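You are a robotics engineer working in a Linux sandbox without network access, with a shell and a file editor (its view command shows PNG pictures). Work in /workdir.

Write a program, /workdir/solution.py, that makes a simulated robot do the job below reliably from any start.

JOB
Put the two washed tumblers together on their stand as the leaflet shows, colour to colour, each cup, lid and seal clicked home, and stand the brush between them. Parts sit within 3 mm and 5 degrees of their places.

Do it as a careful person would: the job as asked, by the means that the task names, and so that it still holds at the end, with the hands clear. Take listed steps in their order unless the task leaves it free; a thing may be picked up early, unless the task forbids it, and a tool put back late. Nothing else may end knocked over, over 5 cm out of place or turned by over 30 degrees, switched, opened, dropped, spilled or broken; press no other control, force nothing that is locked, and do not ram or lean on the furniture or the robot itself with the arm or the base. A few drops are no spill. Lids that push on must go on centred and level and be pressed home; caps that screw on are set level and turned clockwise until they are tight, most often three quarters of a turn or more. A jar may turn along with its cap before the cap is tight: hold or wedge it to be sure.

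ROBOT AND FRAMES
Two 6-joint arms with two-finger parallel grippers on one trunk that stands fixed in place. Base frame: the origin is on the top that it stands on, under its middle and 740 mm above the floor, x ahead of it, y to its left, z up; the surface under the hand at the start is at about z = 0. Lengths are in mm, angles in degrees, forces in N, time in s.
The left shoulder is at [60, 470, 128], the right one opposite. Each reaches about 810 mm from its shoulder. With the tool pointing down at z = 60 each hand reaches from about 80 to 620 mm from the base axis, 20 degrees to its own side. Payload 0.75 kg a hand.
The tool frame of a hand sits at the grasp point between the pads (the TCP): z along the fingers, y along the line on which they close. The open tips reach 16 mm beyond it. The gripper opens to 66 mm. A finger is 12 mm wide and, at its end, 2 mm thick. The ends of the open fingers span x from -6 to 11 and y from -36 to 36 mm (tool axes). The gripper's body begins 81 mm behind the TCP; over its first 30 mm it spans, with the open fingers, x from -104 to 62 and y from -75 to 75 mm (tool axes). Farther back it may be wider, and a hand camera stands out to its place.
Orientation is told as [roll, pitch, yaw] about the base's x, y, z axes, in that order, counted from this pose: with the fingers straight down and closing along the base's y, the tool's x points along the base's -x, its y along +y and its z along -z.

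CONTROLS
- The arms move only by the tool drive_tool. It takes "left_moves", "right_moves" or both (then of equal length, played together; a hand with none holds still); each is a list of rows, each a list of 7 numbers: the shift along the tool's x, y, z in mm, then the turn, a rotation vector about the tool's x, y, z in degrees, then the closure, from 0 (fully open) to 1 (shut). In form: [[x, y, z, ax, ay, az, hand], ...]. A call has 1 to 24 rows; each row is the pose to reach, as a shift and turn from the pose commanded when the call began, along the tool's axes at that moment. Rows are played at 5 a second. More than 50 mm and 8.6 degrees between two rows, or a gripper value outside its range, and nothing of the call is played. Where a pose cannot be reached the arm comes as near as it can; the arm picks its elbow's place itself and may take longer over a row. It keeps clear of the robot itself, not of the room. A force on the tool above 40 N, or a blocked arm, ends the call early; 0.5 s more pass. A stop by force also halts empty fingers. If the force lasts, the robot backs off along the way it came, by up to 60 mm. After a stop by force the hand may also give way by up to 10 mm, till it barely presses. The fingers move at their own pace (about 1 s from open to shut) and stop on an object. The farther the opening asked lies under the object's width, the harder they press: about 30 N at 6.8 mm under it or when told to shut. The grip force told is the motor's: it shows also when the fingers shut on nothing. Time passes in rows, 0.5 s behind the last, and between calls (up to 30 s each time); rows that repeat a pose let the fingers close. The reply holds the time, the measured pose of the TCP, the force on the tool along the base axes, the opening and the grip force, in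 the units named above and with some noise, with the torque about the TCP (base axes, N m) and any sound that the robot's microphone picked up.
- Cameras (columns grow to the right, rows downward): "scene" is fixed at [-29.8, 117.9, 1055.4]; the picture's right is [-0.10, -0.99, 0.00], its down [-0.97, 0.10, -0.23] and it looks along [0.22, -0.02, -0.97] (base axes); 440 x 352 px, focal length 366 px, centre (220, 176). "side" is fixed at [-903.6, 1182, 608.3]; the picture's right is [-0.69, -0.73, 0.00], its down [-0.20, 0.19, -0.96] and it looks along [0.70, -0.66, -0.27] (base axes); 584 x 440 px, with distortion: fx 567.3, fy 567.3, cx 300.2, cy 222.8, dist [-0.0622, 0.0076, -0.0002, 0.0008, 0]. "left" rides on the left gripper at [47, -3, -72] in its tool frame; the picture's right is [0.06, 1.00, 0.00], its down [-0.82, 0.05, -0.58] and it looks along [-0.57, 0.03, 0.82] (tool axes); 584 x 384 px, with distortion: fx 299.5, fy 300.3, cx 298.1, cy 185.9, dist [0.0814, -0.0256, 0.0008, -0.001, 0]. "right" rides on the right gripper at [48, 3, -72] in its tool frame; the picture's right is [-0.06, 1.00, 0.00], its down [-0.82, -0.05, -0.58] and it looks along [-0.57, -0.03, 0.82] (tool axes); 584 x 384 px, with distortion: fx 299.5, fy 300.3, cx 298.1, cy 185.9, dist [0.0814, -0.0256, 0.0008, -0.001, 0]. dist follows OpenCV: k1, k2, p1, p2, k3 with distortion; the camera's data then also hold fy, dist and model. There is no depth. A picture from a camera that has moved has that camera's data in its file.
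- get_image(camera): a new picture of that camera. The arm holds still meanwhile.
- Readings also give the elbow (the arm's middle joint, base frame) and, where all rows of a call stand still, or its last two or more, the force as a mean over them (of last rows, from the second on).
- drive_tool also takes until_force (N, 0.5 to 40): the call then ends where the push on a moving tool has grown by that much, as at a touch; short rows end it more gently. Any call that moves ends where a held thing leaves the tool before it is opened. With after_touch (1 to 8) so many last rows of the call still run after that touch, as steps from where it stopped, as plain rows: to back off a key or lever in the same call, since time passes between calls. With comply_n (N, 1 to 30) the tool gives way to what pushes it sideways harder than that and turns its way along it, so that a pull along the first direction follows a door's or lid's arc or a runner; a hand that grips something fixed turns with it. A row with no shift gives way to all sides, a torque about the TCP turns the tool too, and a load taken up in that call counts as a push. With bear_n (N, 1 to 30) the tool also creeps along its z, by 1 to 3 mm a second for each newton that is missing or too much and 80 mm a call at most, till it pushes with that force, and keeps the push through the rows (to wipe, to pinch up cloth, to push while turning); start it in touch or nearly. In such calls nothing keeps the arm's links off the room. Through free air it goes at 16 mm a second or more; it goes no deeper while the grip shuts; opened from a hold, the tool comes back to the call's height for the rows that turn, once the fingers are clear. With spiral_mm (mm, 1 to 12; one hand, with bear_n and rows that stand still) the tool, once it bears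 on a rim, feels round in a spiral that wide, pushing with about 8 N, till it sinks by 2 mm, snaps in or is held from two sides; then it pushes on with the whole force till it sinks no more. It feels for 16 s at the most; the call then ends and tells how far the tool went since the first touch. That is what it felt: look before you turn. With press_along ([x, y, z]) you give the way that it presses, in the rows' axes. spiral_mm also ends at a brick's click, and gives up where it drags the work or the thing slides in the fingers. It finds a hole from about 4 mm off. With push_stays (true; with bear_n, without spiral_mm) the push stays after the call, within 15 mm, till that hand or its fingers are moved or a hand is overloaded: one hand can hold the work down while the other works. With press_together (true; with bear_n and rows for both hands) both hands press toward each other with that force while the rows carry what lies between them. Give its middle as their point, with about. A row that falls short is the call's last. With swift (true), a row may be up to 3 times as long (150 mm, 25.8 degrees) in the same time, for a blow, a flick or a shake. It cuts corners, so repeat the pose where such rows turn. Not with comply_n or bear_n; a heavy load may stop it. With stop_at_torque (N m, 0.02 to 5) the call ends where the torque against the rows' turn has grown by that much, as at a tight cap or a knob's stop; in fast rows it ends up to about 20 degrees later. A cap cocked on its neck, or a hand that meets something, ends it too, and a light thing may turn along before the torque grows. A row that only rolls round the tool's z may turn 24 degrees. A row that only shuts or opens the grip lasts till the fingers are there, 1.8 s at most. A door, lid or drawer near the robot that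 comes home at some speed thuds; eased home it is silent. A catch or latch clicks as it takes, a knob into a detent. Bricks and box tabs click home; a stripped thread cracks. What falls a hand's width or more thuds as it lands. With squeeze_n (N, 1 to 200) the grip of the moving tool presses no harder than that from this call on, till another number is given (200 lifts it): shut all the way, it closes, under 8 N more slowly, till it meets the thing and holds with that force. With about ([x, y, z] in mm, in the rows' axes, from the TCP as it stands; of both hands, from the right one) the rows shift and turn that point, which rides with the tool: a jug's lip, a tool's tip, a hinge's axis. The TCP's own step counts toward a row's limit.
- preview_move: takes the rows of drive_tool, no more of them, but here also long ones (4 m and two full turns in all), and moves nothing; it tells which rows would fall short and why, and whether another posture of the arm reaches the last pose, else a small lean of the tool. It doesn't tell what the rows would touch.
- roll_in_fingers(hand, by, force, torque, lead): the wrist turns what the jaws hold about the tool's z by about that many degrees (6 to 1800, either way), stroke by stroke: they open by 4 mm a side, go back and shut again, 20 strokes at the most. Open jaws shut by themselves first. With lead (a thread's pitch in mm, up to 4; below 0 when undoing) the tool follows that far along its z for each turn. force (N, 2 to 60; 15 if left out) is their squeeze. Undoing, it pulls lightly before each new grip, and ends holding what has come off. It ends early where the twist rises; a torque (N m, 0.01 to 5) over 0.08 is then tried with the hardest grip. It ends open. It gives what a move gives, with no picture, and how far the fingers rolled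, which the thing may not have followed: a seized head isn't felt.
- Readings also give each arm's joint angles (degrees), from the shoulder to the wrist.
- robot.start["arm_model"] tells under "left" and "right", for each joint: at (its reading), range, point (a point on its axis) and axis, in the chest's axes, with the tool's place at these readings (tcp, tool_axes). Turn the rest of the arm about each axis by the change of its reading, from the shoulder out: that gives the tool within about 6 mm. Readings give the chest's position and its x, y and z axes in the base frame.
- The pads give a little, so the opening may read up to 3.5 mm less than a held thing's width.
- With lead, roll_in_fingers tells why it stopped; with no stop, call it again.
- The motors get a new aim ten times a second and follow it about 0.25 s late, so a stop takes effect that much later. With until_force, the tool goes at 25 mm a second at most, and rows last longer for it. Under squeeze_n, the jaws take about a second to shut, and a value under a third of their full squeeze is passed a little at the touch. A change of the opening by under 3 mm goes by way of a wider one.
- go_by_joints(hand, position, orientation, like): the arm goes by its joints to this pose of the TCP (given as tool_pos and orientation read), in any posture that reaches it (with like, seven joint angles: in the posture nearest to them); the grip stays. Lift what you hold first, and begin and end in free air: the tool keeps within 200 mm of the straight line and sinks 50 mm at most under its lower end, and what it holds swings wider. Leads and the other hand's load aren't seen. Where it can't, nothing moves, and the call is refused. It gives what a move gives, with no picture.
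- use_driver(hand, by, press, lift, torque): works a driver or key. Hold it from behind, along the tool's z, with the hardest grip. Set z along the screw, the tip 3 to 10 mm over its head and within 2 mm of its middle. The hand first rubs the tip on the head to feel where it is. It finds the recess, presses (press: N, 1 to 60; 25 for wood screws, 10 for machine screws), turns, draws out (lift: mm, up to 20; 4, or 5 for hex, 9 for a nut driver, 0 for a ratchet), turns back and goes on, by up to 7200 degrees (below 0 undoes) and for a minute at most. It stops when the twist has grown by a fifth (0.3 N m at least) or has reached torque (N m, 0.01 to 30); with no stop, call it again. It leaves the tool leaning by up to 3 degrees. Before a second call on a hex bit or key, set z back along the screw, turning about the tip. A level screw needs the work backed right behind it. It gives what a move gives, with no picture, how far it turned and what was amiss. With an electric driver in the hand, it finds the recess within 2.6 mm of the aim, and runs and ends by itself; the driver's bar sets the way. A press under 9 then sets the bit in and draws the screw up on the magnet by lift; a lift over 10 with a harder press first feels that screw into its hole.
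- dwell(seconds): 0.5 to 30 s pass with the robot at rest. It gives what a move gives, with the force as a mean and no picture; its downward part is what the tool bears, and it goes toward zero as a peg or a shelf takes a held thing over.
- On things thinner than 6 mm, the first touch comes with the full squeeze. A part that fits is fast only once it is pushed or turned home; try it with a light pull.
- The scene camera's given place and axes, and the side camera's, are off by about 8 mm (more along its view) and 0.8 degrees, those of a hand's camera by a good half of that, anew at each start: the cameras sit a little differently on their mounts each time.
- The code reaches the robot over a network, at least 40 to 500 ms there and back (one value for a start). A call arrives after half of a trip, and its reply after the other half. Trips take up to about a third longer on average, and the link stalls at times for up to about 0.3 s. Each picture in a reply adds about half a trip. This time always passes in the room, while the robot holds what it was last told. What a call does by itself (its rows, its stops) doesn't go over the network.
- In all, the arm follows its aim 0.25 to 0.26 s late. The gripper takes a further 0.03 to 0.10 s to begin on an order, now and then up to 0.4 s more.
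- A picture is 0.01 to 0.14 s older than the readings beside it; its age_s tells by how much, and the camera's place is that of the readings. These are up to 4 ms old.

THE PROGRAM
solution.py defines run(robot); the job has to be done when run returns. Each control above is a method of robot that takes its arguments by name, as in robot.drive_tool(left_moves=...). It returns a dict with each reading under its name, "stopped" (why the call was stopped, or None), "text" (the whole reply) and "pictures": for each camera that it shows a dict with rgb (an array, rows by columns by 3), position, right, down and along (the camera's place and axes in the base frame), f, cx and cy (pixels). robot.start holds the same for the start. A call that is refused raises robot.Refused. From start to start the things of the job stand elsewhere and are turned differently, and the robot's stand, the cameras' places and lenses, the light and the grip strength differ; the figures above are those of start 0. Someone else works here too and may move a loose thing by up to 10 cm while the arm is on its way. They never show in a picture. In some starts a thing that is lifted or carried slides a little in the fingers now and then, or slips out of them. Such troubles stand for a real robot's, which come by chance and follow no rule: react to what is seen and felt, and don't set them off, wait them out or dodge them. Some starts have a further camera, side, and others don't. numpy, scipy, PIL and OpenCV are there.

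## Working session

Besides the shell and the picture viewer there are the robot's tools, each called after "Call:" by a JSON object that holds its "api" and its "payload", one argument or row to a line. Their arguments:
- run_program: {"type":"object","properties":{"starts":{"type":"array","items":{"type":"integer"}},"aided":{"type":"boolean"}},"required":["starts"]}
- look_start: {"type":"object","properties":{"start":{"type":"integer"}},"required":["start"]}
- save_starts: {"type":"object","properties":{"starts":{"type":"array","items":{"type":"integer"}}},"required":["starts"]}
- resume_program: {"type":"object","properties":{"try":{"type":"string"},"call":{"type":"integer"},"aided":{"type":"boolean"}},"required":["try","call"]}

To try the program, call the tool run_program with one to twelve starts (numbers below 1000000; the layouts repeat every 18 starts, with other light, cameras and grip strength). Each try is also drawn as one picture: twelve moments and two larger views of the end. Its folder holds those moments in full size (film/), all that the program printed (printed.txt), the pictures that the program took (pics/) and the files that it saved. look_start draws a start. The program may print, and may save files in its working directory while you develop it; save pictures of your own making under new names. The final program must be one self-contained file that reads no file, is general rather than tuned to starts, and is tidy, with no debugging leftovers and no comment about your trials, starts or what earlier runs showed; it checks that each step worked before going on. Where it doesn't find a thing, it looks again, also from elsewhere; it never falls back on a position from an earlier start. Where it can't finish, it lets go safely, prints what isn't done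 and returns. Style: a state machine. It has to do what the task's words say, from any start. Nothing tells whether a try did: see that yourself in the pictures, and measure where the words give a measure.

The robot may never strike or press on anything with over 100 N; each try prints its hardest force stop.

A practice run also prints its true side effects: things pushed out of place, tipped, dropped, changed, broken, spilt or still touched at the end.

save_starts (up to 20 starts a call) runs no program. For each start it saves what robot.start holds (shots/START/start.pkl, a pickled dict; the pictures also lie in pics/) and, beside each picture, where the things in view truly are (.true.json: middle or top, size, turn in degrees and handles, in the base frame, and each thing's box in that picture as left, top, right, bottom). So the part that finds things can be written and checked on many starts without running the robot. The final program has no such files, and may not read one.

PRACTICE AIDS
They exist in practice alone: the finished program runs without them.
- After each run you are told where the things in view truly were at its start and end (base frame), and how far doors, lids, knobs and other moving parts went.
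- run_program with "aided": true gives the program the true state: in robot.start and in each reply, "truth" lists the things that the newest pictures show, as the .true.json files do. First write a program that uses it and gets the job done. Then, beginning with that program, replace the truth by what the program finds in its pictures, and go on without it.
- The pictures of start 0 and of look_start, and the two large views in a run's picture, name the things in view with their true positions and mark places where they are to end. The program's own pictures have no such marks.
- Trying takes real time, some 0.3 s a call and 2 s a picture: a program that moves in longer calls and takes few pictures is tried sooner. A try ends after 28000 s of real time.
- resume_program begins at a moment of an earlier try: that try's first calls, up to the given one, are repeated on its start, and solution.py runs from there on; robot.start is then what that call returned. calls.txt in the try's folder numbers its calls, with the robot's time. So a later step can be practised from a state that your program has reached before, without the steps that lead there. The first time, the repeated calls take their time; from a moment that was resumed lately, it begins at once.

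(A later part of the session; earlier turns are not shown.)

```bash
cd /workdir && awk '/t662\] gauge brush/{f=1} f' runs/034_start124/log.txt | cut -c1-220 | head -150
```

```text
  [457 t662] gauge brush  LEAN bru 4.3+-0.5 true 4
  [457 t662] prepare brush  LEAN bru 4.3+-0.5 true 4
  [457 t662] approach brush right lean 40 tips 152 cost -1 spot None
    look 103 right 0.3s tlid:97[-7,-1,0] olid:100[-8,-1,0] tsea:89[-7,-1,0] osea:97[-8,-1,0] tstr:98[-7,-2,-1] ostr:95[-7,-1,0]
  [459 t671] grasp brush 
      #460 t673 r z215.4 F[0.3, 0.6, 1.0] w28.3 true [262, -36, 99] t4  
      #461 t674 r z187.0 F[-0.1, -0.3, 0.7] w28.3 true [262, -36, 99] t4  
      #462 t676 r z185.8 F[0.6, 0.2, 1.2] w0.0 true [261, -34, 99] t4  
      #463 t677 r z184.3 F[0.9, -1.2, 0.7] w28.0 true [261, -34, 99] t4  
!! grasp (brush): the fingers did not close on it
  [463 t677] recover brush 
  [463 t677] withdraw brush 
  [464 t679] choose brush 
  [464 t679] hunt brush 
    look 104 left 0.4s sta:71[-7,-1,5] tboo:75[-7,-1,0] oboo:78[-8,-1,0] tcup:97[-7,-1,-1] ocup:93[-8,-1,-1] tlid:99[-7,-1,0] olid:100[-8,-1,0] tsea:100[-7,-1,0] osea:100[-8,-1,0] tstr:100[-7,-2,-1] ostr:100[-7,-1,0] bru
    HUNT 104 left 2s true [261, -34, 99] t4 | *[250, -40, 99] t3 s29 c1 | [317, 36, 17] t90 s17 c1 | [249, -118, 15] t90 s10 c0
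    look 105 right 0.2s tlid:100[-7,-1,0] olid:100[-8,-1,0] tsea:82[-7,-1,0] osea:94[-8,-1,0] tstr:93[-7,-2,-1] ostr:95[-7,-1,0] bru:MISS[-10,-7,-84]
    HUNT 105 right 1s true [261, -34, 99] t4 | *[250, -40, 99] t3 s37 c1 | [317, 36, 17] t90 s17 c1 | [507, 57, 21] t81p s11 c1
    HUNT 106 left 0s true [261, -34, 99] t4 | *[250, -40, 99] t3 s37 c1 | [317, 36, 17] t90 s17 c1 | [507, 57, 21] t81p s11 c1
    look 107 right 0.3s sta:81[-7,-1,5] tboo:85[-7,-1,0] oboo:68[-8,-1,0] tcup:96[-7,-1,-1] ocup:75[-8,-1,-1] tlid:100[-7,-1,0] olid:100[-8,-1,0] tsea:100[-7,-1,0] osea:96[-8,-1,0] ostr:92[-7,-1,0] bru:MISS[-11,-6,0]
    HUNT 107 right 2s true [261, -34, 99] t4 | *[251, -39, 99] t2 s28 c1 | [517, 6, 15] t90 s20 c1 | [515, 67, 15] t89 s19 c1
    look 108 right 0.4s sta:67[-7,-1,5] tboo:70[-7,-1,0] oboo:87[-8,-1,0] tcup:94[-7,-1,-1] ocup:95[-8,-1,-1] tlid:94[-7,-1,0] olid:100[-8,-1,0] tsea:100[-7,-1,0] tstr:90[-7,-2,-1] bru:MISS[-10,-5,0]
    HUNT 108 right 3s true [261, -34, 99] t4 | *[516, 48, 15] t90 s12 c1 | [517, 6, 15] t90 s12 c1 | [518, 33, 14] t90 s10 c1
    look 109 left 0.2s bru:MISS[255,82,-84]
    HUNT 109 left 3s true [261, -34, 99] t4 | *[520, -41, 16] t89 s22 c2 | [511, 129, 16] t90 s18 c1 | [533, -52, 6] t98p s11 c2 X
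    look 110 left 0.2s bru:MISS[259,-7,-83]
    HUNT 110 left 3s true [261, -34, 99] t4 | *[511, 129, 16] t90 s25 c1 | [521, -41, 16] t89 s22 c2 | [534, -68, 4] t107p s13 c2 X
    look 111 left 0.2s bru:MISS[250,163,-83]
    HUNT 111 left 3s true [261, -34, 99] t4 | *[509, 224, 14] t90 s26 c2 | [521, -41, 16] t89 s26 c2 | [507, 220, 16] t91 s21 c1
    look 112 left 0.2s bru:MISS[248,258,-85]
    HUNT 112 left 3s true [261, -34, 99] t4 | *[510, 281, 13] t90 s62 c4 | [522, -41, 15] t89 s34 c3 | [509, 280, 14] t92p s32 c4
    look 113 left 0.2s bru:MISS[249,315,-86]
    HUNT 113 left 3s true [261, -34, 99] t4 | *[522, -41, 15] t89 s34 c3 | [211, -176, 15] t90 s9 c0 | [214, -172, 11] t86p s7 c0
    look 114 right 0.2s bru:MISS[261,-7,-84]
    HUNT 114 right 3s true [261, -34, 99] t4 | *[521, -40, 15] t89 s40 c3 | [211, -176, 15] t90 s9 c0 | [214, -172, 11] t86p s7 c0
    look 115 right 0.2s bru:MISS[260,-6,-84]
    HUNT 115 right 3s true [261, -34, 99] t4 | *[522, -40, 15] t89 s41 c3 | [211, -176, 15] t90 s9 c0 | [214, -172, 11] t86p s7 c0
    look 116 right 0.3s oboo:86[-8,-1,0] tcup:98[-7,-1,-1] ocup:93[-8,-1,-1] tlid:93[-7,-1,0] olid:100[-8,-1,0] tsea:93[-7,-1,0] osea:84[-8,-1,0] ostr:94[-7,-1,0] bru:MISS[260,-6,-84]
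    HUNT 116 right 4s true [261, -34, 99] t4 | *[521, -40, 15] t89 s50 c4 | [252, -39, 99] t2 s10 c2 | [211, -176, 15] t90 s9 c0
    ADOPTED brush at [524. -32.  11.] tilt 90 err [270.   2. -88.] true z99.0 t4
  [488 t753] prepare brush 
!! prepare (brush): no hand can take it to its place
  [488 t753] recover brush 
  [488 t753] withdraw brush 
  [488 t753] choose brush 
  [488 t753] hunt brush 
    look 117 left 0.2s bru:MISS[263,2,-88]
    HUNT 117 left 2s true [261, -34, 99] t4 | *[507, 197, 15] t90 s39 c1 | [505, 214, 16] t90 s37 c1 | [499, 203, 22] t93p s35 c1
    look 118 right 0.3s sta:79[-7,-1,5] oboo:84[-8,-1,0] tcup:95[-7,-1,-1] ocup:94[-8,-1,0] tlid:95[-7,-1,0] olid:100[-8,-1,0] tsea:93[-7,-1,0] osea:95[-8,-1,0] ostr:94[-7,-1,0] bru:MISS[263,2,-88]
    HUNT 118 right 2s true [261, -34, 99] t4 | *[506, 213, 17] t90 s43 c2 | [507, 197, 16] t90 s41 c2 | [499, 203, 23] t92p s34 c1
    look 119 left 0.2s bru:MISS[245,247,-82]
    HUNT 119 left 2s true [261, -34, 99] t4 | *[254, -35, 100] t2 s30 c1 | [520, -17, 14] t90 s22 c2 | [520, -14, 14] t90 s22 c2
    look 120 right 0.3s sta:81[-7,-1,5] tboo:85[-7,-1,0] oboo:88[-8,-1,0] tcup:92[-7,-1,0] ocup:94[-8,-1,0] tlid:94[-7,-1,0] olid:97[-8,-1,0] tsea:100[-7,-1,0] osea:100[-8,-1,0] tstr:88[-7,-2,0] bru:MISS[-7,-1,1]
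    HUNT 120 right 2s true [261, -34, 99] t4 | *[254, -35, 99] t2 s56 c2 | [520, -17, 14] t90 s22 c2 | [520, -14, 14] t90 s22 c2
    look 121 left 0.3s sta:81[-7,-1,5] tboo:75[-7,-1,0] oboo:72[-8,-1,0] tcup:91[-7,-1,0] ocup:88[-8,-1,0] tlid:90[-7,-1,0] olid:100[-8,-1,0] tsea:100[-7,-1,0] osea:100[-8,-1,0] tstr:95[-7,-2,0] ostr:98[-7,-1,0] bru:MISS
    HUNT 121 left 2s true [261, -34, 99] t4 | *[520, -17, 14] t90 s22 c2 | [520, -14, 14] t90 s22 c2 | [254, -35, 99] t2 s19 c2
    look 122 left 0.2s bru:MISS[259,17,-85]
    HUNT 122 left 3s true [261, -34, 99] t4 | *[520, -17, 15] t90 s36 c3 | [522, -25, 14] t90 s35 c3 | [520, -16, 15] t90p s22 c3
    look 123 right 0.2s bru:MISS[259,17,-84]
    HUNT 123 right 3s true [261, -34, 99] t4 | *[519, 50, 15] t90 s24 c3 | [519, 49, 15] t90 s22 c3 | [254, -35, 99] t2 s19 c2
    look 124 left 0.2s bru:MISS[258,84,-84]
    HUNT 124 left 4s true [261, -34, 99] t4 | *[521, -43, 16] t89 s47 c4 | [524, -32, 13] t90p s38 c4 X | [525, -38, 11] t93p s29 c4 X
    look 125 right 0.2s bru:MISS[260,-9,-83]
    HUNT 125 right 3s true [261, -34, 99] t4 | *[521, -27, 15] t90 s84 c6 | [523, -32, 13] t90p s43 c5 X | [525, -38, 11] t93p s31 c5 X
    ADOPTED brush at [519. -24.  16.] tilt 90 err [265.  11. -83.] true z99.0 t4
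  [504 t808] prepare brush 
  [504 t808] approach brush right lean 70 tips 162 cost 55 spot [ 352.85 -470.  ]
    look 126 right 0.2s 
  [508 t824] grasp brush 
      #509 t826 r z48.0 F[0.3, 0.7, 0.8] w17.6 true [261, -34, 99] t4  
      #510 t827 r z29.8 F[0.9, 1.5, 0.5] w17.6 true [261, -34, 99] t4  
      #511 t828 r z28.7 F[0.1, 0.6, 1.6] w0.0 true [261, -34, 99] t4  
      #512 t829 r z28.6 F[0.0, 0.5, 2.9] w17.1 true [261, -34, 99] t4  
!! grasp (brush): the fingers did not close on it
  [512 t829] recover brush 
  [512 t829] withdraw brush 
  [513 t831] choose brush 
  [513 t831] hunt brush 
    look 127 left 0.2s bru:MISS[258,10,-84]
    HUNT 127 left 1s true [261, -34, 99] t4 | *[508, 137, 17] t90 s42 c1 | [507, 143, 18] t90p s41 c1 | [515, 14, 19] t94p s20 c1
    look 128 right 0.2s bru:MISS[258,10,-84]
    HUNT 128 right 1s true [261, -34, 99] t4 | *[508, 137, 17] t90 s42 c1 | [507, 143, 18] t90p s41 c1 | [515, 14, 19] t94p s19 c1
    look 129 left 0.2s bru:MISS[247,171,-82]
    HUNT 129 left 2s true [261, -34, 99] t4 | *[505, 220, 17] t90 s49 c1 | [502, 228, 19] t91p s39 c1 | [505, 221, 17] t97p s34 c1
    look 130 left 0.2s bru:MISS[244,254,-82]
    HUNT 130 left 2s true [261, -34, 99] t4 | *[505, 273, 16] t90 s56 c2 | [517, 12, 18] t94p s48 c3 | [524, -41, 14] t88 s18 c2 X
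    look 131 left 0.2s bru:MISS[244,307,-83]
    HUNT 131 left 2s true [261, -34, 99] t4 | *[505, 273, 16] t90 s67 c3 | [517, 12, 18] t94p s48 c3 | [524, -41, 14] t88 s18 c2 X
    HUNT 132 left 0s true [261, -34, 99] t4 | *[505, 273, 16] t90 s67 c3 | [517, 12, 18] t94p s48 c3 | [524, -41, 14] t88 s18 c2 X
    HUNT 133 left 0s true [261, -34, 99] t4 | *[505, 273, 16] t90 s67 c3 | [517, 12, 18] t94p s48 c3 | [524, -41, 14] t88 s18 c2 X
    ADOPTED brush at [504. 268.  17.] tilt 90 err [250. 303. -82.] true z99.0 t4
  [523 t848] prepare brush 
  [523 t848] approach brush left lean -40 tips 152 cost 12 spot None
    look 134 left 0.3s sta:78[-7,-1,5]
  [526 t858] grasp brush 
      #527 t859 l z42.6 F[0.3, -0.3, 0.1] w28.0 true [261, -34, 99] t4  
      #528 t860 l z41.1 F[-1.6, -0.4, 0.0] w28.0 true [261, -34, 99] t4  
      #529 t861 l z41.0 F[0.1, 0.5, 1.3] w28.0 true [261, -34, 99] t4  
      #530 t863 l z22.7 F[0.1, -0.5, 1.0] w28.0 true [261, -34, 99] t4  
      #531 t864 l z21.7 F[1.2, 0.2, 0.6] w0.0 true [261, -34, 99] t4  
      #532 t866 l z21.9 F[-0.4, -0.7, 1.7] w28.0 true [261, -34, 99] t4  
!! grasp (brush): the fingers did not close on it
  [532 t866] recover brush 
  [532 t866] withdraw brush 
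  [533 t867] choose brush 
  [533 t867] hunt brush 
    look 135 left 0.2s sta:77[-7,-1,5] bru:MISS[243,302,-84]
    HUNT 135 left 1s true [261, -34, 99] t4 | [250, -37, 99] t0 s0 c0
    look 136 right 0.2s bru:MISS[243,302,-84]
    HUNT 136 right 1s true [261, -34, 99] t4 | [250, -37, 99] t0 s0 c0
    look 137 left 0.2s bru:MISS[243,302,-84]
    HUNT 137 left 2s true [261, -34, 99] t4 | [520, 174, 14] t89 s0 c1 X | [250, -37, 99] t0 s0 c0 | [517, 193, 15] t90 s-4 c1
    look 138 left 0.2s sta:89[-7,-1,5] oboo:92[-8,-1,0] bru:MISS[243,302,-84]
    HUNT 138 left 2s true [261, -34, 99] t4 | [250, -37, 99] t0 s0 c0 | [520, 174, 14] t89 s-31 c1 X | [517, 193, 15] t90 s-32 c1
    look 139 left 0.2s bru:MISS[243,302,-84]
    HUNT 139 left 1s true [261, -34, 99] t4 | [250, -37, 99] t0 s0 c0 | [520, 174, 14] t89 s-31 c1 X | [517, 193, 15] t90 s-32 c1
    look 140 left 0.2s bru:MISS[243,302,-84]
    HUNT 140 left 2s true [261, -34, 99] t4 | [250, -37, 99] t0 s0 c0 | [519, 174, 14] t89 s-21 c2 X | [517, 195, 14] t90 s-23 c2
    look 141 left 0.2s bru:MISS[243,302,-84]
    HUNT 141 left 2s true [261, -34, 99] t4 | [250, -37, 99] t0 s0 c0 | [517, 194, 13] t90 s-13 c3 X | [519, 174, 14] t89 s-16 c3 X
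    look 142 left 0.3s sta:86[-7,-1,5] tboo:52[-7,-1,0] oboo:91[-8,-1,0] tcup:85[-7,-1,0] ocup:87[-8,-1,0] tlid:100[-7,-1,0] olid:100[-8,-1,0] tsea:96[-7,-1,0] osea:96[-8,-1,0] tstr:90[-7,-2,0] ostr:94[-7,-1,0] bru:MISS[
    HUNT 142 left 2s true [261, -34, 99] t4 | *[254, -36, 98] t3 s11 c1 | [524, 25, 12] t90 s-4 c2 X | [517, 194, 12] t90 s-6 c3 X
    look 143 right 0.3s sta:75[-7,-1,5] tboo:83[-7,-1,0] oboo:86[-8,-1,0] tcup:94[-7,-1,0] ocup:95[-8,-1,0] tlid:98[-7,-1,0] olid:100[-8,-1,0] tsea:100[-7,-1,0] osea:100[-8,-1,0] tstr:88[-7,-2,0] bru:MISS[-7,-2,-1]
    HUNT 143 right 3s true [261, -34, 99] t4 | [524, 25, 12] t90 s-4 c2 X | [518, 189, 11] t90 s-7 c3 X | [517, 194, 12] t90 s-8 c3 X
    look 144 left 0.2s bru:MISS[-7,-2,-1]
    HUNT 144 left 2s true [261, -34, 99] t4 | [524, 25, 12] t90 s-4 c2 X | [518, 189, 11] t90 s-7 c3 X | [517, 194, 12] t90 s-8 c3 X
    look 145 left 0.2s sta:96[-7,-1,5] oboo:77[-8,-1,0] bru:MISS[-7,-2,-1]
    HUNT 145 left 2s true [261, -34, 99] t4 | [524, 25, 12] t90 s-4 c2 X | [518, 189, 11] t90 s-7 c3 X | [517, 194, 12] t90 s-8 c3 X
    look 146 left 0.2s sta:96[-7,-1,5] oboo:83[-8,-1,0] bru:MISS[-7,-2,-1]
    HUNT 146 left 3s true [261, -34, 99] t4 | [524, 25, 12] t90 s-4 c2 X | [28, -19, 33] t52p s-7 c1 X | [518, 189, 11] t90 s-7 c3 X
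    look 147 right 0.3s sta:72[-7,-1,5] tboo:71[-7,-1,0] oboo:78[-8,-1,0] tcup:81[-7,-1,0] ocup:90[-8,-1,0] tlid:98[-7,-1,0] olid:100[-8,-1,0] tsea:90[-7,-1,0] osea:92[-8,-1,0] tstr:88[-7,-2,0] ostr:97[-7,-1,0] bru:MISS[
    HUNT 147 right 3s true [261, -34, 99] t4 | [28, -19, 33] t52p s-7 c1 X | [254, -35, 99] t3 s-12 c2 | [524, 25, 12] t90 s-29 c2 X
    look 148 left 0.3s sta:89[-7,-1,5] oboo:82[-8,-1,0] ocup:85[-8,-1,0] tlid:94[-7,-1,0] olid:100[-8,-1,0] osea:93[-8,-1,0] ostr:100[-7,-1,0] bru:MISS[-7,-2,-1]
    HUNT 148 left 3s true [261, -34, 99] t4 | *[254, -35, 99] t3 s1 c3 | [28, -19, 33] t52p s-23 c1 X | [524, 25, 12] t90 s-29 c2 X
    HUNT 149 right 0s true [261, -34, 99] t4 | *[254, -35, 99] t3 s1 c3 | [28, -19, 33] t52p s-23 c1 X | [524, 25, 12] t90 s-29 c2 X
    HUNT 150 right 0s true [261, -34, 99] t4 | *[254, -35, 99] t3 s1 c3 | [28, -19, 33] t52p s-23 c1 X | [524, 25, 12] t90 s-29 c2 X
    look 151 right 0.2s sta:75[-7,-1,5] bru:MISS[-7,-1,0]
    HUNT 151 right 3s true [261, -34, 99] t4 | *[254, -35, 99] t3 s7 c3 | [28, -19, 33] t52p s-23 c1 X | [518, 189, 11] t90 s-55 c3 X
    look 152 right 0.3s sta:85[-7,-1,5] oboo:63[-8,-1,0] ocup:89[-8,-1,0] olid:100[-8,-1,0] osea:92[-8,-1,0] ostr:94[-7,-1,0] bru:MISS[-7,-1,0]
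    HUNT 152 right 3s true [261, -34, 99] t4 | *[254, -35, 99] t3 s12 c3 | [28, -19, 33] t52p s-46 c1 X | [518, 189, 11] t90 s-55 c3 X
    look 153 left 0.2s bru:MISS[-7,-1,0]
    HUNT 153 left 4s true [261, -34, 99] t4 | *[254, -35, 99] t3 s12 c3 | [518, 189, 11] t90 s-55 c3 X | [517, 194, 12] t90 s-56 c3 X
    look 154 right 0.2s bru:MISS[-7,-1,0]
    HUNT 154 right 3s true [261, -34, 99] t4 | *[254, -35, 99] t3 s12 c3 | [518, 189, 11] t90 s-55 c3 X | [517, 194, 12] t90 s-56 c3 X
    look 155 right 0.2s sta:82[-7,-1,5] tboo:64[-7,-1,0] oboo:68[-8,-1,0] bru:MISS[-7,-1,0]
    HUNT 155 right 4s true [261, -34, 99] t4 | *[254, -35, 99] t3 s12 c3 | [518, 189, 11] t90 s-55 c3 X | [517, 194, 12] t90 s-56 c3 X
    look 156 right 0.2s sta:96[-7,-1,5] tboo:66[-7,-1,0] bru:MISS[-7,-1,0]
    HUNT 156 right 3s true [261, -34, 99] t4 | *[254, -35, 99] t3 s12 c3 | [518, 189, 11] t90 s-55 c3 X | [517, 194, 12] t90 s-56 c3 X
    look 157 right 0.2s sta:79[-7,-1,5] tboo:65[-7,-1,0] oboo:67[-8,-1,0] bru:MISS[-7,-1,0]
    HUNT 157 right 4s true [261, -34, 99] t4 | *[254, -35, 99] t3 s12 c3 | [518, 189, 11] t90 s-55 c3 X | [517, 194, 12] t90 s-56 c3 X
```

```bash
cd /workdir && python3 dev/ovs.py runs/034_start124 101 102 103 104 105 107 && cat src/g_plan.py
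```

```text
[ WARN:0@0.275] global loadsave.cpp:275 findDecoder imread_('runs/runs/034_start124/ov_101.jpg'): can't open/read file: check file path/integrity
[ WARN:0@0.275] global loadsave.cpp:275 findDecoder imread_('runs/runs/034_start124/ov_102.jpg'): can't open/read file: check file path/integrity
[ WARN:0@0.275] global loadsave.cpp:275 findDecoder imread_('runs/runs/034_start124/ov_103.jpg'): can't open/read file: check file path/integrity
[ WARN:0@0.275] global loadsave.cpp:275 findDecoder imread_('runs/runs/034_start124/ov_104.jpg'): can't open/read file: check file path/integrity
[ WARN:0@0.275] global loadsave.cpp:275 findDecoder imread_('runs/runs/034_start124/ov_105.jpg'): can't open/read file: check file path/integrity
[ WARN:0@0.275] global loadsave.cpp:275 findDecoder imread_('runs/runs/034_start124/ov_107.jpg'): can't open/read file: check file path/integrity
Traceback (most recent call last):
  File "/workdir/dev/ovs.py", line 4, in <module>
    sheet([cv2.imread(f'runs/{run}/ov_{n:03d}.jpg') for n in ns],2 if len(ns)<=4 else 3)
    ~~~~~^^^^^^^^^^^^^^^^^^^^^^^^^^^^^^^^^^^^^^^^^^^^^^^^^^^^^^^^^^^^^^^^^^^^^^^^^^^^^^^
  File "<string>", line 28, in sheet
TypeError: unsupported operand type(s) for *: 'NoneType' and 'int'
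```

View /tmp/m.png

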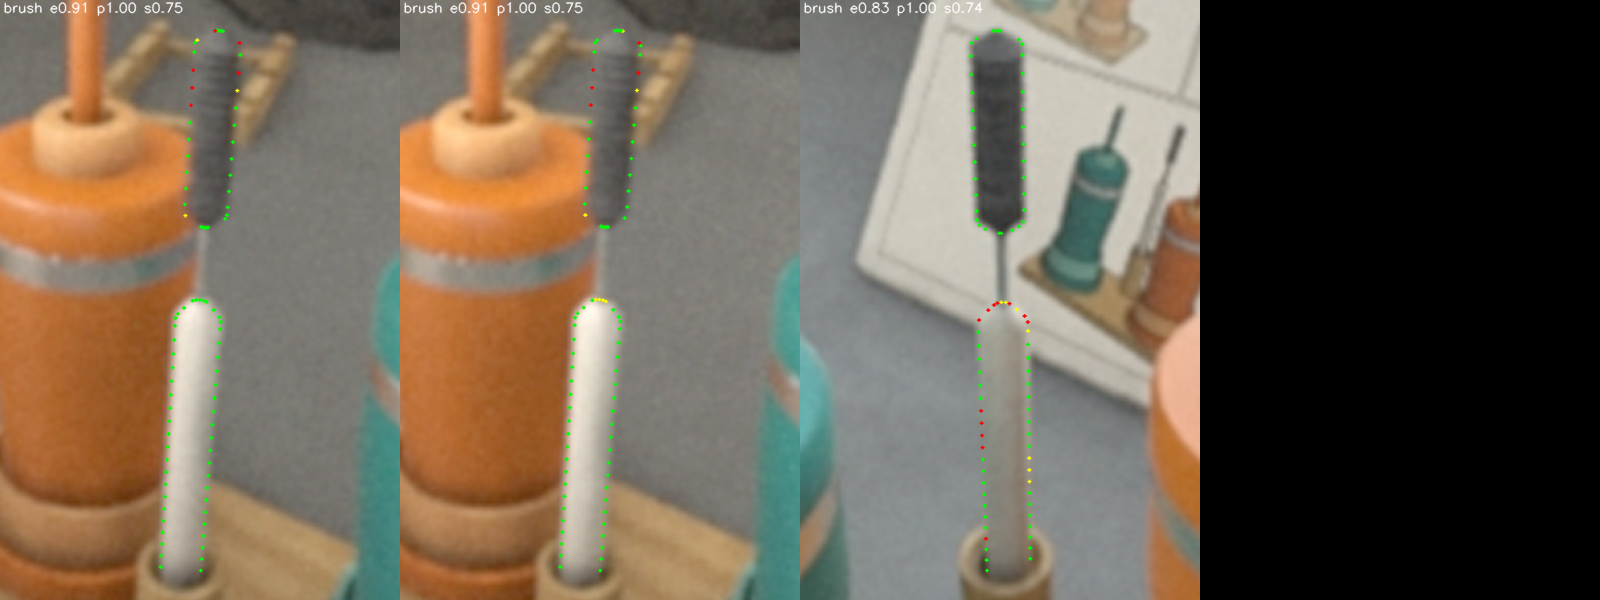

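```bash
cd /workdir && python3 dev/ovs.py 034_start124 101 102 103 104 105 107 && cat src/g_plan.py
```

```text
# ---------------------------------------------------------------- planning

@dataclass
class Handling:
    """How a kind of part is taken and where it goes."""
    support: str        # the kind that it goes into
    seat: float         # its height on that support
    entry: float        # how deep it goes in
    tips: float         # height of the fingertips on the part when it goes in
    widths: dict        # its width there, and at other heights where it can be taken just to move it
    opening: float
    play: float         # how far it may sit off its place
    press: float = 0.   # force that makes it click, if it clicks


HANDLING = {
    'boot': Handling('stand', 0., 12.4, 17, {17: 59}, 66., .55),
    'cup': Handling('boot', 4.3, 25.7, 84, {84: 58, 50: 55, 20: 50}, 66., .6, 21.),
    'lid': Handling('cup', 96.35, 8.65, 12, {12: 59}, 66., .9, 27.),
    'seal': Handling('lid', 14.05, 7.85, 11.5, {11.5: 27}, 46., .6, 18.),
    'straw': Handling('seal', -105.6, 124.6, 150, dict.fromkeys((150, 158, 120, 85, 50, 20, 3), 8), 28., .7),
    'brush': Handling('stand', 0., 45.8, 152, dict.fromkeys((152, 162, 102, 78, 50, 20, 3), 8.5), 28., .7),
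}
HOVER = 22.                         # gap over a part or a seat at which the hand looks once more
FIXED = [(0, 0, 45, 1000)] + [(*at[:2], 85, 170) for at in SHOULDER.values()]       # mast and arm bases
FINGERTIP = hand_blocks(0)[0][:4]
WALLS = np.array([690., 615.])      # how far the room is free ahead and to the sides


def end_over(part, frame):
    return frame @ pose(UP * part.shape.height, turn(1, 180))


def awkwardness(q):
    """Joints near their limits, a twisted wrist and a stretched arm all make for coarse work."""
    if q is None:
        return np.inf
    return 40 / (joint_margin(q) + 2) + abs(q[3]) / 40 + abs(q[5]) / 60 + max(0, 45 - q[2]) / 3


@dataclass
class Plan:
    """A grip on a part, told as if the part stood upright, and where the part is taken with it."""
    cost: float
    arm: Arm
    lean: float
    tips: float
    reversed: bool = False      # a straw is taken by its other end
    heading: float = 0.         # the fingers close across it
    spot: np.ndarray = None     # the part's pose on the table, if it is to be set down there first
    roll: float = 0.            # about a lying part's axis, away from what is beside it
    tight: bool = False         # the fingers open no more than they must
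    graze: float = 0.           # how far the hand may come into the margins round things

    def opening(self, part):
        handling = HANDLING[part.kind]
        return min(handling.opening, handling.widths[self.tips] + 9 if self.tight else Arm.OPEN)

    def hand_on(self, frame, heading):
        """The fingers' frame on a part with this pose."""
        axis, lean = frame[:3, 2], np.radians(self.lean)
        ahead = unit(np.cross(turn(2, heading)[:, 1], axis))
        pad = self.tips + 4.8 * np.cos(lean) + 5 * abs(np.sin(lean))
        facing = pose(frame[:3, 3], np.c_[ahead, np.cross(axis, ahead), axis])
        hand = facing @ pose(UP * pad, leaning(self.roll, self.lean)) @ pose(-PAD)
        return raised(hand, max(0, 1.5 - apply(hand, FINGERTIP)[:, 2].min()))

    def suits(self, shape):
        """Whether the body of the hand stays clear of the part itself."""
        points = hand_points(0)[0]
        body = apply(self.hand_on(pose(UP * 100), 0), points[points[:, 2] < -60])
        return cylinder_gaps(body, np.array([(0, 0, 100, *UP, shape.radius, shape.height)])).min() > 2


def cheapest(plans):
    return min((plan for plan in plans if np.isfinite(plan.cost)), key=lambda plan: plan.cost, default=None)


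def cylinder_gaps(points, cylinders):
    """Distances of points from cylinders, each a row of foot, axis, radius and height."""
    foot, axis, (radius, height) = cylinders[:, :3], cylinders[:, 3:6], cylinders[:, 6:].T
    along = points @ axis.T - (foot * axis).sum(1)
    beside = np.sqrt(np.abs(cdist(points, foot, 'sqeuclidean') - along ** 2)) - radius
    beyond = np.maximum(along - height, -along)
    return np.where((beside > 0) & (beyond > 0), np.hypot(beside, beyond), np.maximum(beside, beyond))


class Room:
    """The things as simple solids, for keeping a hand and its load clear of them."""

    def __init__(self, scene, without=(), other=None):
        posts = FIXED + [(x, y, 7, ROD_HEIGHT + 4) for x, y, _ in scene.rest]
        rows = [(x, y, -50, *UP, radius, top + 50) for x, y, radius, top in posts]
        for thing in scene.things:
            if thing.known and thing not in without and not thing.held():
                frame = thing.frame()
                rows += [(*apply(frame, piece.at), *frame[:3, 2], piece.radius + 2 * thing.loose(), piece.height)
                         for piece in thing.shape.pieces if isinstance(piece, Turned)]
        self.cylinders, self.leaflet = np.array(rows, float), scene.leaflet
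        self.to_board = inverse(scene.stand.frame()) if scene.stand.known else None
        self.capsules = [] if other is None else self.arm_capsules(*other)

    @staticmethod
    def arm_capsules(arm, q):
        frame, elbow = arm.frame(q), elbow_at(arm.side, q)
        wrist = apply(frame, (0, 0, -200))
        hand = [((0, 0, -200), (0, 0, -20), 50), ((0, -50, -85), (0, 50, -85), 45), ((40, 0, -90), (-80, 0, -105), 42)]
        return [(SHOULDER[arm.side], elbow, 55), (elbow, wrist, 55)] + [(*apply(frame, (a, b)), r) for a, b, r in hand]

    def distance(self, points):
        """How far the points are from anything but the table."""
        middle = points.mean(0, keepdims=True)
        near = cylinder_gaps(middle, self.cylinders)[0] < np.linalg.norm(points - middle, axis=1).max() + 50
        gaps = [cylinder_gaps(points, self.cylinders[near]).min(1, initial=200), (WALLS - np.abs(points[:, :2])).min(1)]
        if self.to_board is not None:
            gaps.append((np.abs(apply(self.to_board, points)) - [*BOARD, BOARD_TOP]).max(1))
        if self.leaflet.frame is not None:
            gaps.append(self.leaflet.distance(points))
        return np.min(gaps + [self.from_arm(points)], 0)

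    def from_arm(self, points):
        gaps = np.full(len(points), 200.)
        for a, b, radius in self.capsules:
            along = np.clip((points - a) @ (b - a) / ((b - a) @ (b - a)), 0, 1)
            gaps = np.minimum(gaps, np.linalg.norm(points - a - along[:, None] * (b - a), axis=1) - radius - 15)
        return gaps

    def gaps(self, arm, q, width, load=None):
        """Spare room of the arm at readings q: of the fingertips and load, and of all the rest."""
        points, berth = arm.body(q, width, load)
        spare = np.minimum(self.distance(points), points[:, 2]) - berth
        return spare[berth < 2].min(), spare[berth >= 2].min()


class Planner:
    def __init__(self, scene):
        self.scene = scene

    def support(self, part):
        kind = HANDLING[part.kind].support
        return self.scene.stand if kind == 'stand' else self.scene.parts[kind, part.colour]

    def seat(self, part):
        """Where the part belongs."""
        at = {'boot': RING_AT.get(part.colour), 'brush': TUBE_AT}.get(part.kind, UP * HANDLING[part.kind].seat)
        frame = self.support(part).frame()
        if part.kind == 'straw':
            return pose(apply(frame, UP * 10) + at - UP * 10)
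        return pose(apply(frame, at))

    def seated(self, part):
        return part.known and part.parent is self.support(part)

    def stack(self, part):
        """The part and what sits on it, but for a straw that stands out of it."""
        return [part] + [thing for thing in self.scene.things if thing.rests_on(part) and thing.kind not in RODS]

    def rise(self, part, frame, tips):
        """How far the hand rises from its grip to be clear of the part."""
        shift = frame @ inverse(part.frame())
        top = max(apply(shift @ thing.frame(), thing.shape.hull)[:, 2].max() for thing in self.stack(part))
        return HOVER + top - apply(frame, UP * tips)[2] + 8 * (frame[2, 2] < .8)

    def pick_pose(self, part):
        """A part that is to click is taken as it ought to sit, so that the fingers centre it."""
        return self.seat(part) if self.seated(part) and part.kind not in RODS else part.frame()

    @staticmethod
    def best_heading(room, part, grip, frame, rise):
        """The handiest heading at which the grip has room on the part and on the way up: its cost, and itself."""
        arm, width, ranked = grip.arm, grip.opening(part), []
        swings = np.arange(-180, 180, 15)
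        level = np.abs(np.sin(np.radians(swings))) * np.hypot(*frame[:2, 2]) < .1       # neither finger is the lower
        for heading in bearing(frame[:3, 2]) + swings[level]:
            hand = grip.hand_on(frame, heading)
            low = arm.solve(raised(hand, -3))
            high = None if low is None else arm.solve(raised(hand, rise))
            if high is not None:
                ranked.append(((awkwardness(low) + awkwardness(high)) / 2, heading, arm.solve(hand), high))
        best = np.inf, None
        for cost, heading, q, high in sorted(ranked, key=lambda option: option[0]):
            if cost < best[0] and q is not None:
                tips, body = np.add(room.gaps(arm, q, width), grip.graze)
                if tips > -1 and body > 0 and min(room.gaps(arm, high, width)) > 3:
                    best = min(best, (cost + 30 / (min(body, 25) + 3) - 1 + 3 * grip.graze / (tips + 3), heading))
        return best

    def grips(self, part, frame, tight=False, graze=0.):
        """The grips that suit a part with this pose. Those off its usual place only serve to move it."""
        handling, tilt = HANDLING[part.kind], 90 if part.kind in RODS else angle_between(frame[:3, 2], UP)
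        if tilt < 20:
            leans = [((lean / 18) ** 2, lean, handling.tips) for lean in (-20, -10, 0, 10, 20, 28, 35, 42)]
        else:
            leans = [((side < 0) + abs(lean - min(tilt, 55)) / 25, side * lean, at)
                     for side in (1, -1) for at in handling.widths
                     for lean in (5, 20, 30, 40, 55, *range(70, 141, 10), 160, 180) if abs(lean - tilt) < 54]
        rolls = (0, -12, 12, -22, 22, -35, 35) if tight and 20 < tilt < 160 else (0,)
        grips = [Plan(cost + (roll / 8) ** 2, arm, lean, at, roll=roll, tight=tight, graze=graze)
                 for arm in self.scene.arms.values() for cost, lean, at in leans for roll in rolls]
        return [grip for grip in grips if grip.suits(part.shape)]

    def reversals(self, part, frame, any_end):
        """Whether to take a straw by its other end. If it can be, the end that lies beside the bristles goes up."""
        brush = self.scene.parts['brush', '']
        if part.kind != 'straw' or frame[2, 2] > .8:
            return [False]
        if any_end:
            return [False, True]
        beside = brush.known and np.linalg.norm(brush.middle() - apply(frame, part.shape.middle)) < 75
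        return [beside and frame[:3, 2] @ brush.frame()[:3, 2] < 0]

    def picks(self, room, part, frame, any_end=False, **manner):
        """The ways to take the part, cheapest first."""
        found = []
        for other_end in self.reversals(part, frame, any_end):
            taken = end_over(part, frame) if other_end else frame
            for grip in self.grips(part, taken, **manner):
                cost, heading = self.best_heading(room, part, grip, taken, self.rise(part, taken, grip.tips))
                if heading is not None:
                    found.append(replace(grip, cost=grip.cost + cost, reversed=other_end, heading=heading))
        return sorted(found, key=lambda pick: pick.cost)

    def regrip(self, part, handy):
        """The best way to take hold of a part in its seat, preferably with the arm that is at hand."""
        picks = self.picks(Room(self.scene, self.stack(part)), part, self.pick_pose(part))
        return cheapest(replace(pick, cost=pick.cost - 4 * (pick.arm is handy))
                        for pick in picks if pick.tips == HANDLING[part.kind].tips)

    def plan(self, part, graze):
        """The best way to get the part to its seat: at once, or by way of free spots where it is taken anew.

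        At the last such spot it is stood upright; before that it may be laid on its side, to turn it or get at it.
        If no such way shows, it is at least brought out into the open.
        """
        room, handling = Room(self.scene, [part]), HANDLING[part.kind]

        @functools.cache
        def seating(arm, lean):
            grip = Plan(0, arm, lean, handling.tips)
            return self.best_heading(room, part, grip, self.seat(part), handling.entry + HOVER)[0]

        def way_from(frame, tilts, **manner):
            picks = self.picks(room, part, frame, **manner)
            best = cheapest(replace(pick, cost=pick.cost + seating(pick.arm, pick.lean))
                            for pick in picks if pick.tips == handling.tips)
            for index, tilt in enumerate(tilts):
                if picks and (best is None or best.cost > 13 and index == 0):
                    ways = self.relays(room, part, picks, tilt, lambda spot: way_from(spot, tilts[:index]))
                    best = cheapest(filter(None, [best, *ways]))
            return best

        def way_out():
            picks = self.picks(room, part, part.frame(), any_end=True, tight=True, graze=graze)
            return cheapest(plan for tilt in RESTS[part.kind] if picks
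                            for plan in self.relays(room, part, picks, tilt, lambda spot: picks[0]))

        tilts = [tilt for tilt in RESTS[part.kind] if tilt == 0 or 80 < tilt < 100]
        return (way_from(part.frame(), tilts, any_end=part.stray)
                or way_from(part.frame(), tilts, any_end=True, tight=True) or way_out())

    def relays(self, room, part, picks, tilt, way_on):
        """Yields a few plans that set the part down at a tilt, on a free spot from which there is a way on."""
        def ending_at(spot, pick):
            return replace(pick, cost=pick.cost + self.best_heading(room, part, pick, spot, HOVER + 15)[0], spot=spot)

        points = np.mgrid[140:501:30, -560:561:30, :1].reshape(3, -1).T
        free = np.minimum(room.distance(points + UP * 8) - (part.shape.reach if tilt % 180 else part.shape.radius), 50)
        for taker in self.scene.arms.values():
            strain = np.max([np.abs(np.linalg.norm(points - SHOULDER[arm.side], axis=1) - 400)
                             for arm in (picks[0].arm, taker)], 0)
            spots = [self.scene.resting(part, points[i], bearing(points[i] - SHOULDER[taker.side]) + yaw, tilt)
                     for i in np.argsort(strain - 3 * free)[:12] if free[i] > 15
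                     for yaw in ((0, 180, 60, -60, 120, -120) if tilt % 180 else (0,))]
            given = (cheapest(ending_at(spot, pick) for pick in picks[:8]) for spot in spots)
            onward = ((plan, way_on(plan.spot)) for plan in itertools.islice(filter(None, given), 10))
            plans = (replace(plan, cost=2 + tilt / 15 + plan.cost + way.cost) for plan, way in onward if way)
            yield from itertools.islice(plans, 1 if tilt else 3)

    def watch_post(self, arm, target, watched, busy=(), shunned=(), close=False):
        """The cost of the post where the arm best sees the (thing, frame) pairs, and the route to it.

        It is clear of the other arm's busy poses, and its sight runs in none of the shunned directions.
        """
        def sight_cost(eye):
            likeness = max([0] + [unit((target - eye)[:2]) @ unit(direction[:2]) for direction in shunned])
            return np.linalg.norm(eye - target) / 100 + 4 * likeness ** 2

        scene, other = self.scene, self.scene.other(arm)
        rooms = [Room(scene, other=(other, q)) for q in (other.q, *busy)]
        ranked = [(sight_cost(arm.camera.frame()[:3, 3]) - .5, arm.q)]
        for swing in (0, -20, 20, -40, 40, -60, 60):
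            heading = bearing(target - SHOULDER[arm.side]) + swing
            for distance in (170, 230, 290, 360, 440)[not close:]:
                for slope, aside in ((20, 30), (32, 28), (45, 20), (60, 17)):
                    eye = target - turn(2, heading) @ turn(1, slope) @ [distance, 0, 0]
                    q = arm.solve(pose(eye, leaning(heading, 90 - slope - aside)) @ pose(-arm.camera.local[:3, 3]))
                    if q is not None:
                        ranked.append((sight_cost(eye) + awkwardness(q) / 10 + abs(slope - 32) / 60, q))
        best = np.inf, None
        for cost, q in sorted(ranked, key=lambda option: option[0]):
            if cost >= best[0]:
                break
            if min(min(room.gaps(arm, q, arm.width)) for room in rooms) > 30:
                view = scene.view(arm, arm.frame(q), other.frame(busy[-1] if busy else None))
                cost += 5 * (1 - np.mean([view.edges(thing, frame)[3] for thing, frame in watched]))
                legs = None if cost >= best[0] else [] if q is arm.q else self.route(arm, q)
                if legs is not None:
                    best = cost, legs
        return best

    def route(self, arm, goal, thorough=False):
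        """Legs of joint readings that take the arm and its load clear of everything to the goal, or None."""
        room = Room(self.scene, other=(self.scene.other(arm), self.scene.other(arm).q))
        load = None
        if arm.held:
            shape = arm.held.shape
            axis = np.outer(np.linspace(0, shape.height, 14), UP)
            load = apply(arm.held.local, np.vstack([shape.hull, axis]))
        loose = [thing.shape.height for thing in self.scene.things if thing.parent is None and thing.kind not in RODS]
        floor = 0 if arm.held else max(loose) + 20

        def spare(q):
            return np.array([min(room.gaps(arm, q, arm.width, load)), arm.frame(q)[2, 3] - 16])

        ends = [(arm.frame(q)[:3, 3], spare(q)) for q in (arm.q, goal)]
        if ends[1][1][0] < 0:
            return None

        def free(q):
            at = arm.frame(q)[:3, 3]
            near_ends = [had - 4 + np.hypot(*(at - end)[:2]) * np.array([.25, .8]) for end, had in ends]
            return (spare(q) >= np.min([[22, floor]] + near_ends, 0)).all()

        def exits(q):
            frame = arm.frame(q)
            inward = unit((SHOULDER[arm.side] - frame[:3, 3]) * [1, 1, 0])
            return [arm.solve(pose(UP * up + inward * back) @ frame)
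                    for up, back in ((35, 0), (70, 0), (70, 40), (110, 0), (110, 80), (160, 0), (160, 120), (230, 160))]

        stops, random = [arm.q, goal], np.random.default_rng(0)
        detours = [arm.q + (goal - arm.q) * share + random.normal([0, -10, 0, 0, 0, 0], [20, 15, 20, 20, 25, 20])
                   for share in random.uniform(-.3, 1.3, 60).clip(0, 1)]
        for more in (exits(arm.q) + exits(goal), detours)[:2 if thorough else 1]:
            stops += [q for q in more if joint_margin(q) > 0 and free(q)]
            way = shortest_way(np.array(stops), free)
            if way:
                return [[q] for q in way]
        return None


def shortest_way(stops, free):
    """The joint readings to go by from the first stop to the second, with all between them free, or None."""
    length = np.abs((stops[:, None] - stops) * [8, 8, 6, 3, 3, 2]).max(2)
    cost, checked = length + 60, np.zeros(length.shape, bool)
    while True:
        before, way = dijkstra(cost, indices=0, return_predecessors=True)[1], [1]
        while way[-1] > 0:
            way.append(before[way[-1]])
        if way[-1] < 0:
            return None
        for a, b in zip(way, way[1:]):
            shares = sorted(np.linspace(0, 1, int(length[a, b] / 18) + 3)[1:-1], key=lambda share: abs(share - .5))
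            if not checked[a, b] and not all(free(stops[a] + (stops[b] - stops[a]) * share) for share in shares):
                cost[a, b] = cost[b, a] = 0
                break
            checked[a, b] = checked[b, a] = True
        else:
            return list(stops[way[-2::-1]])
```

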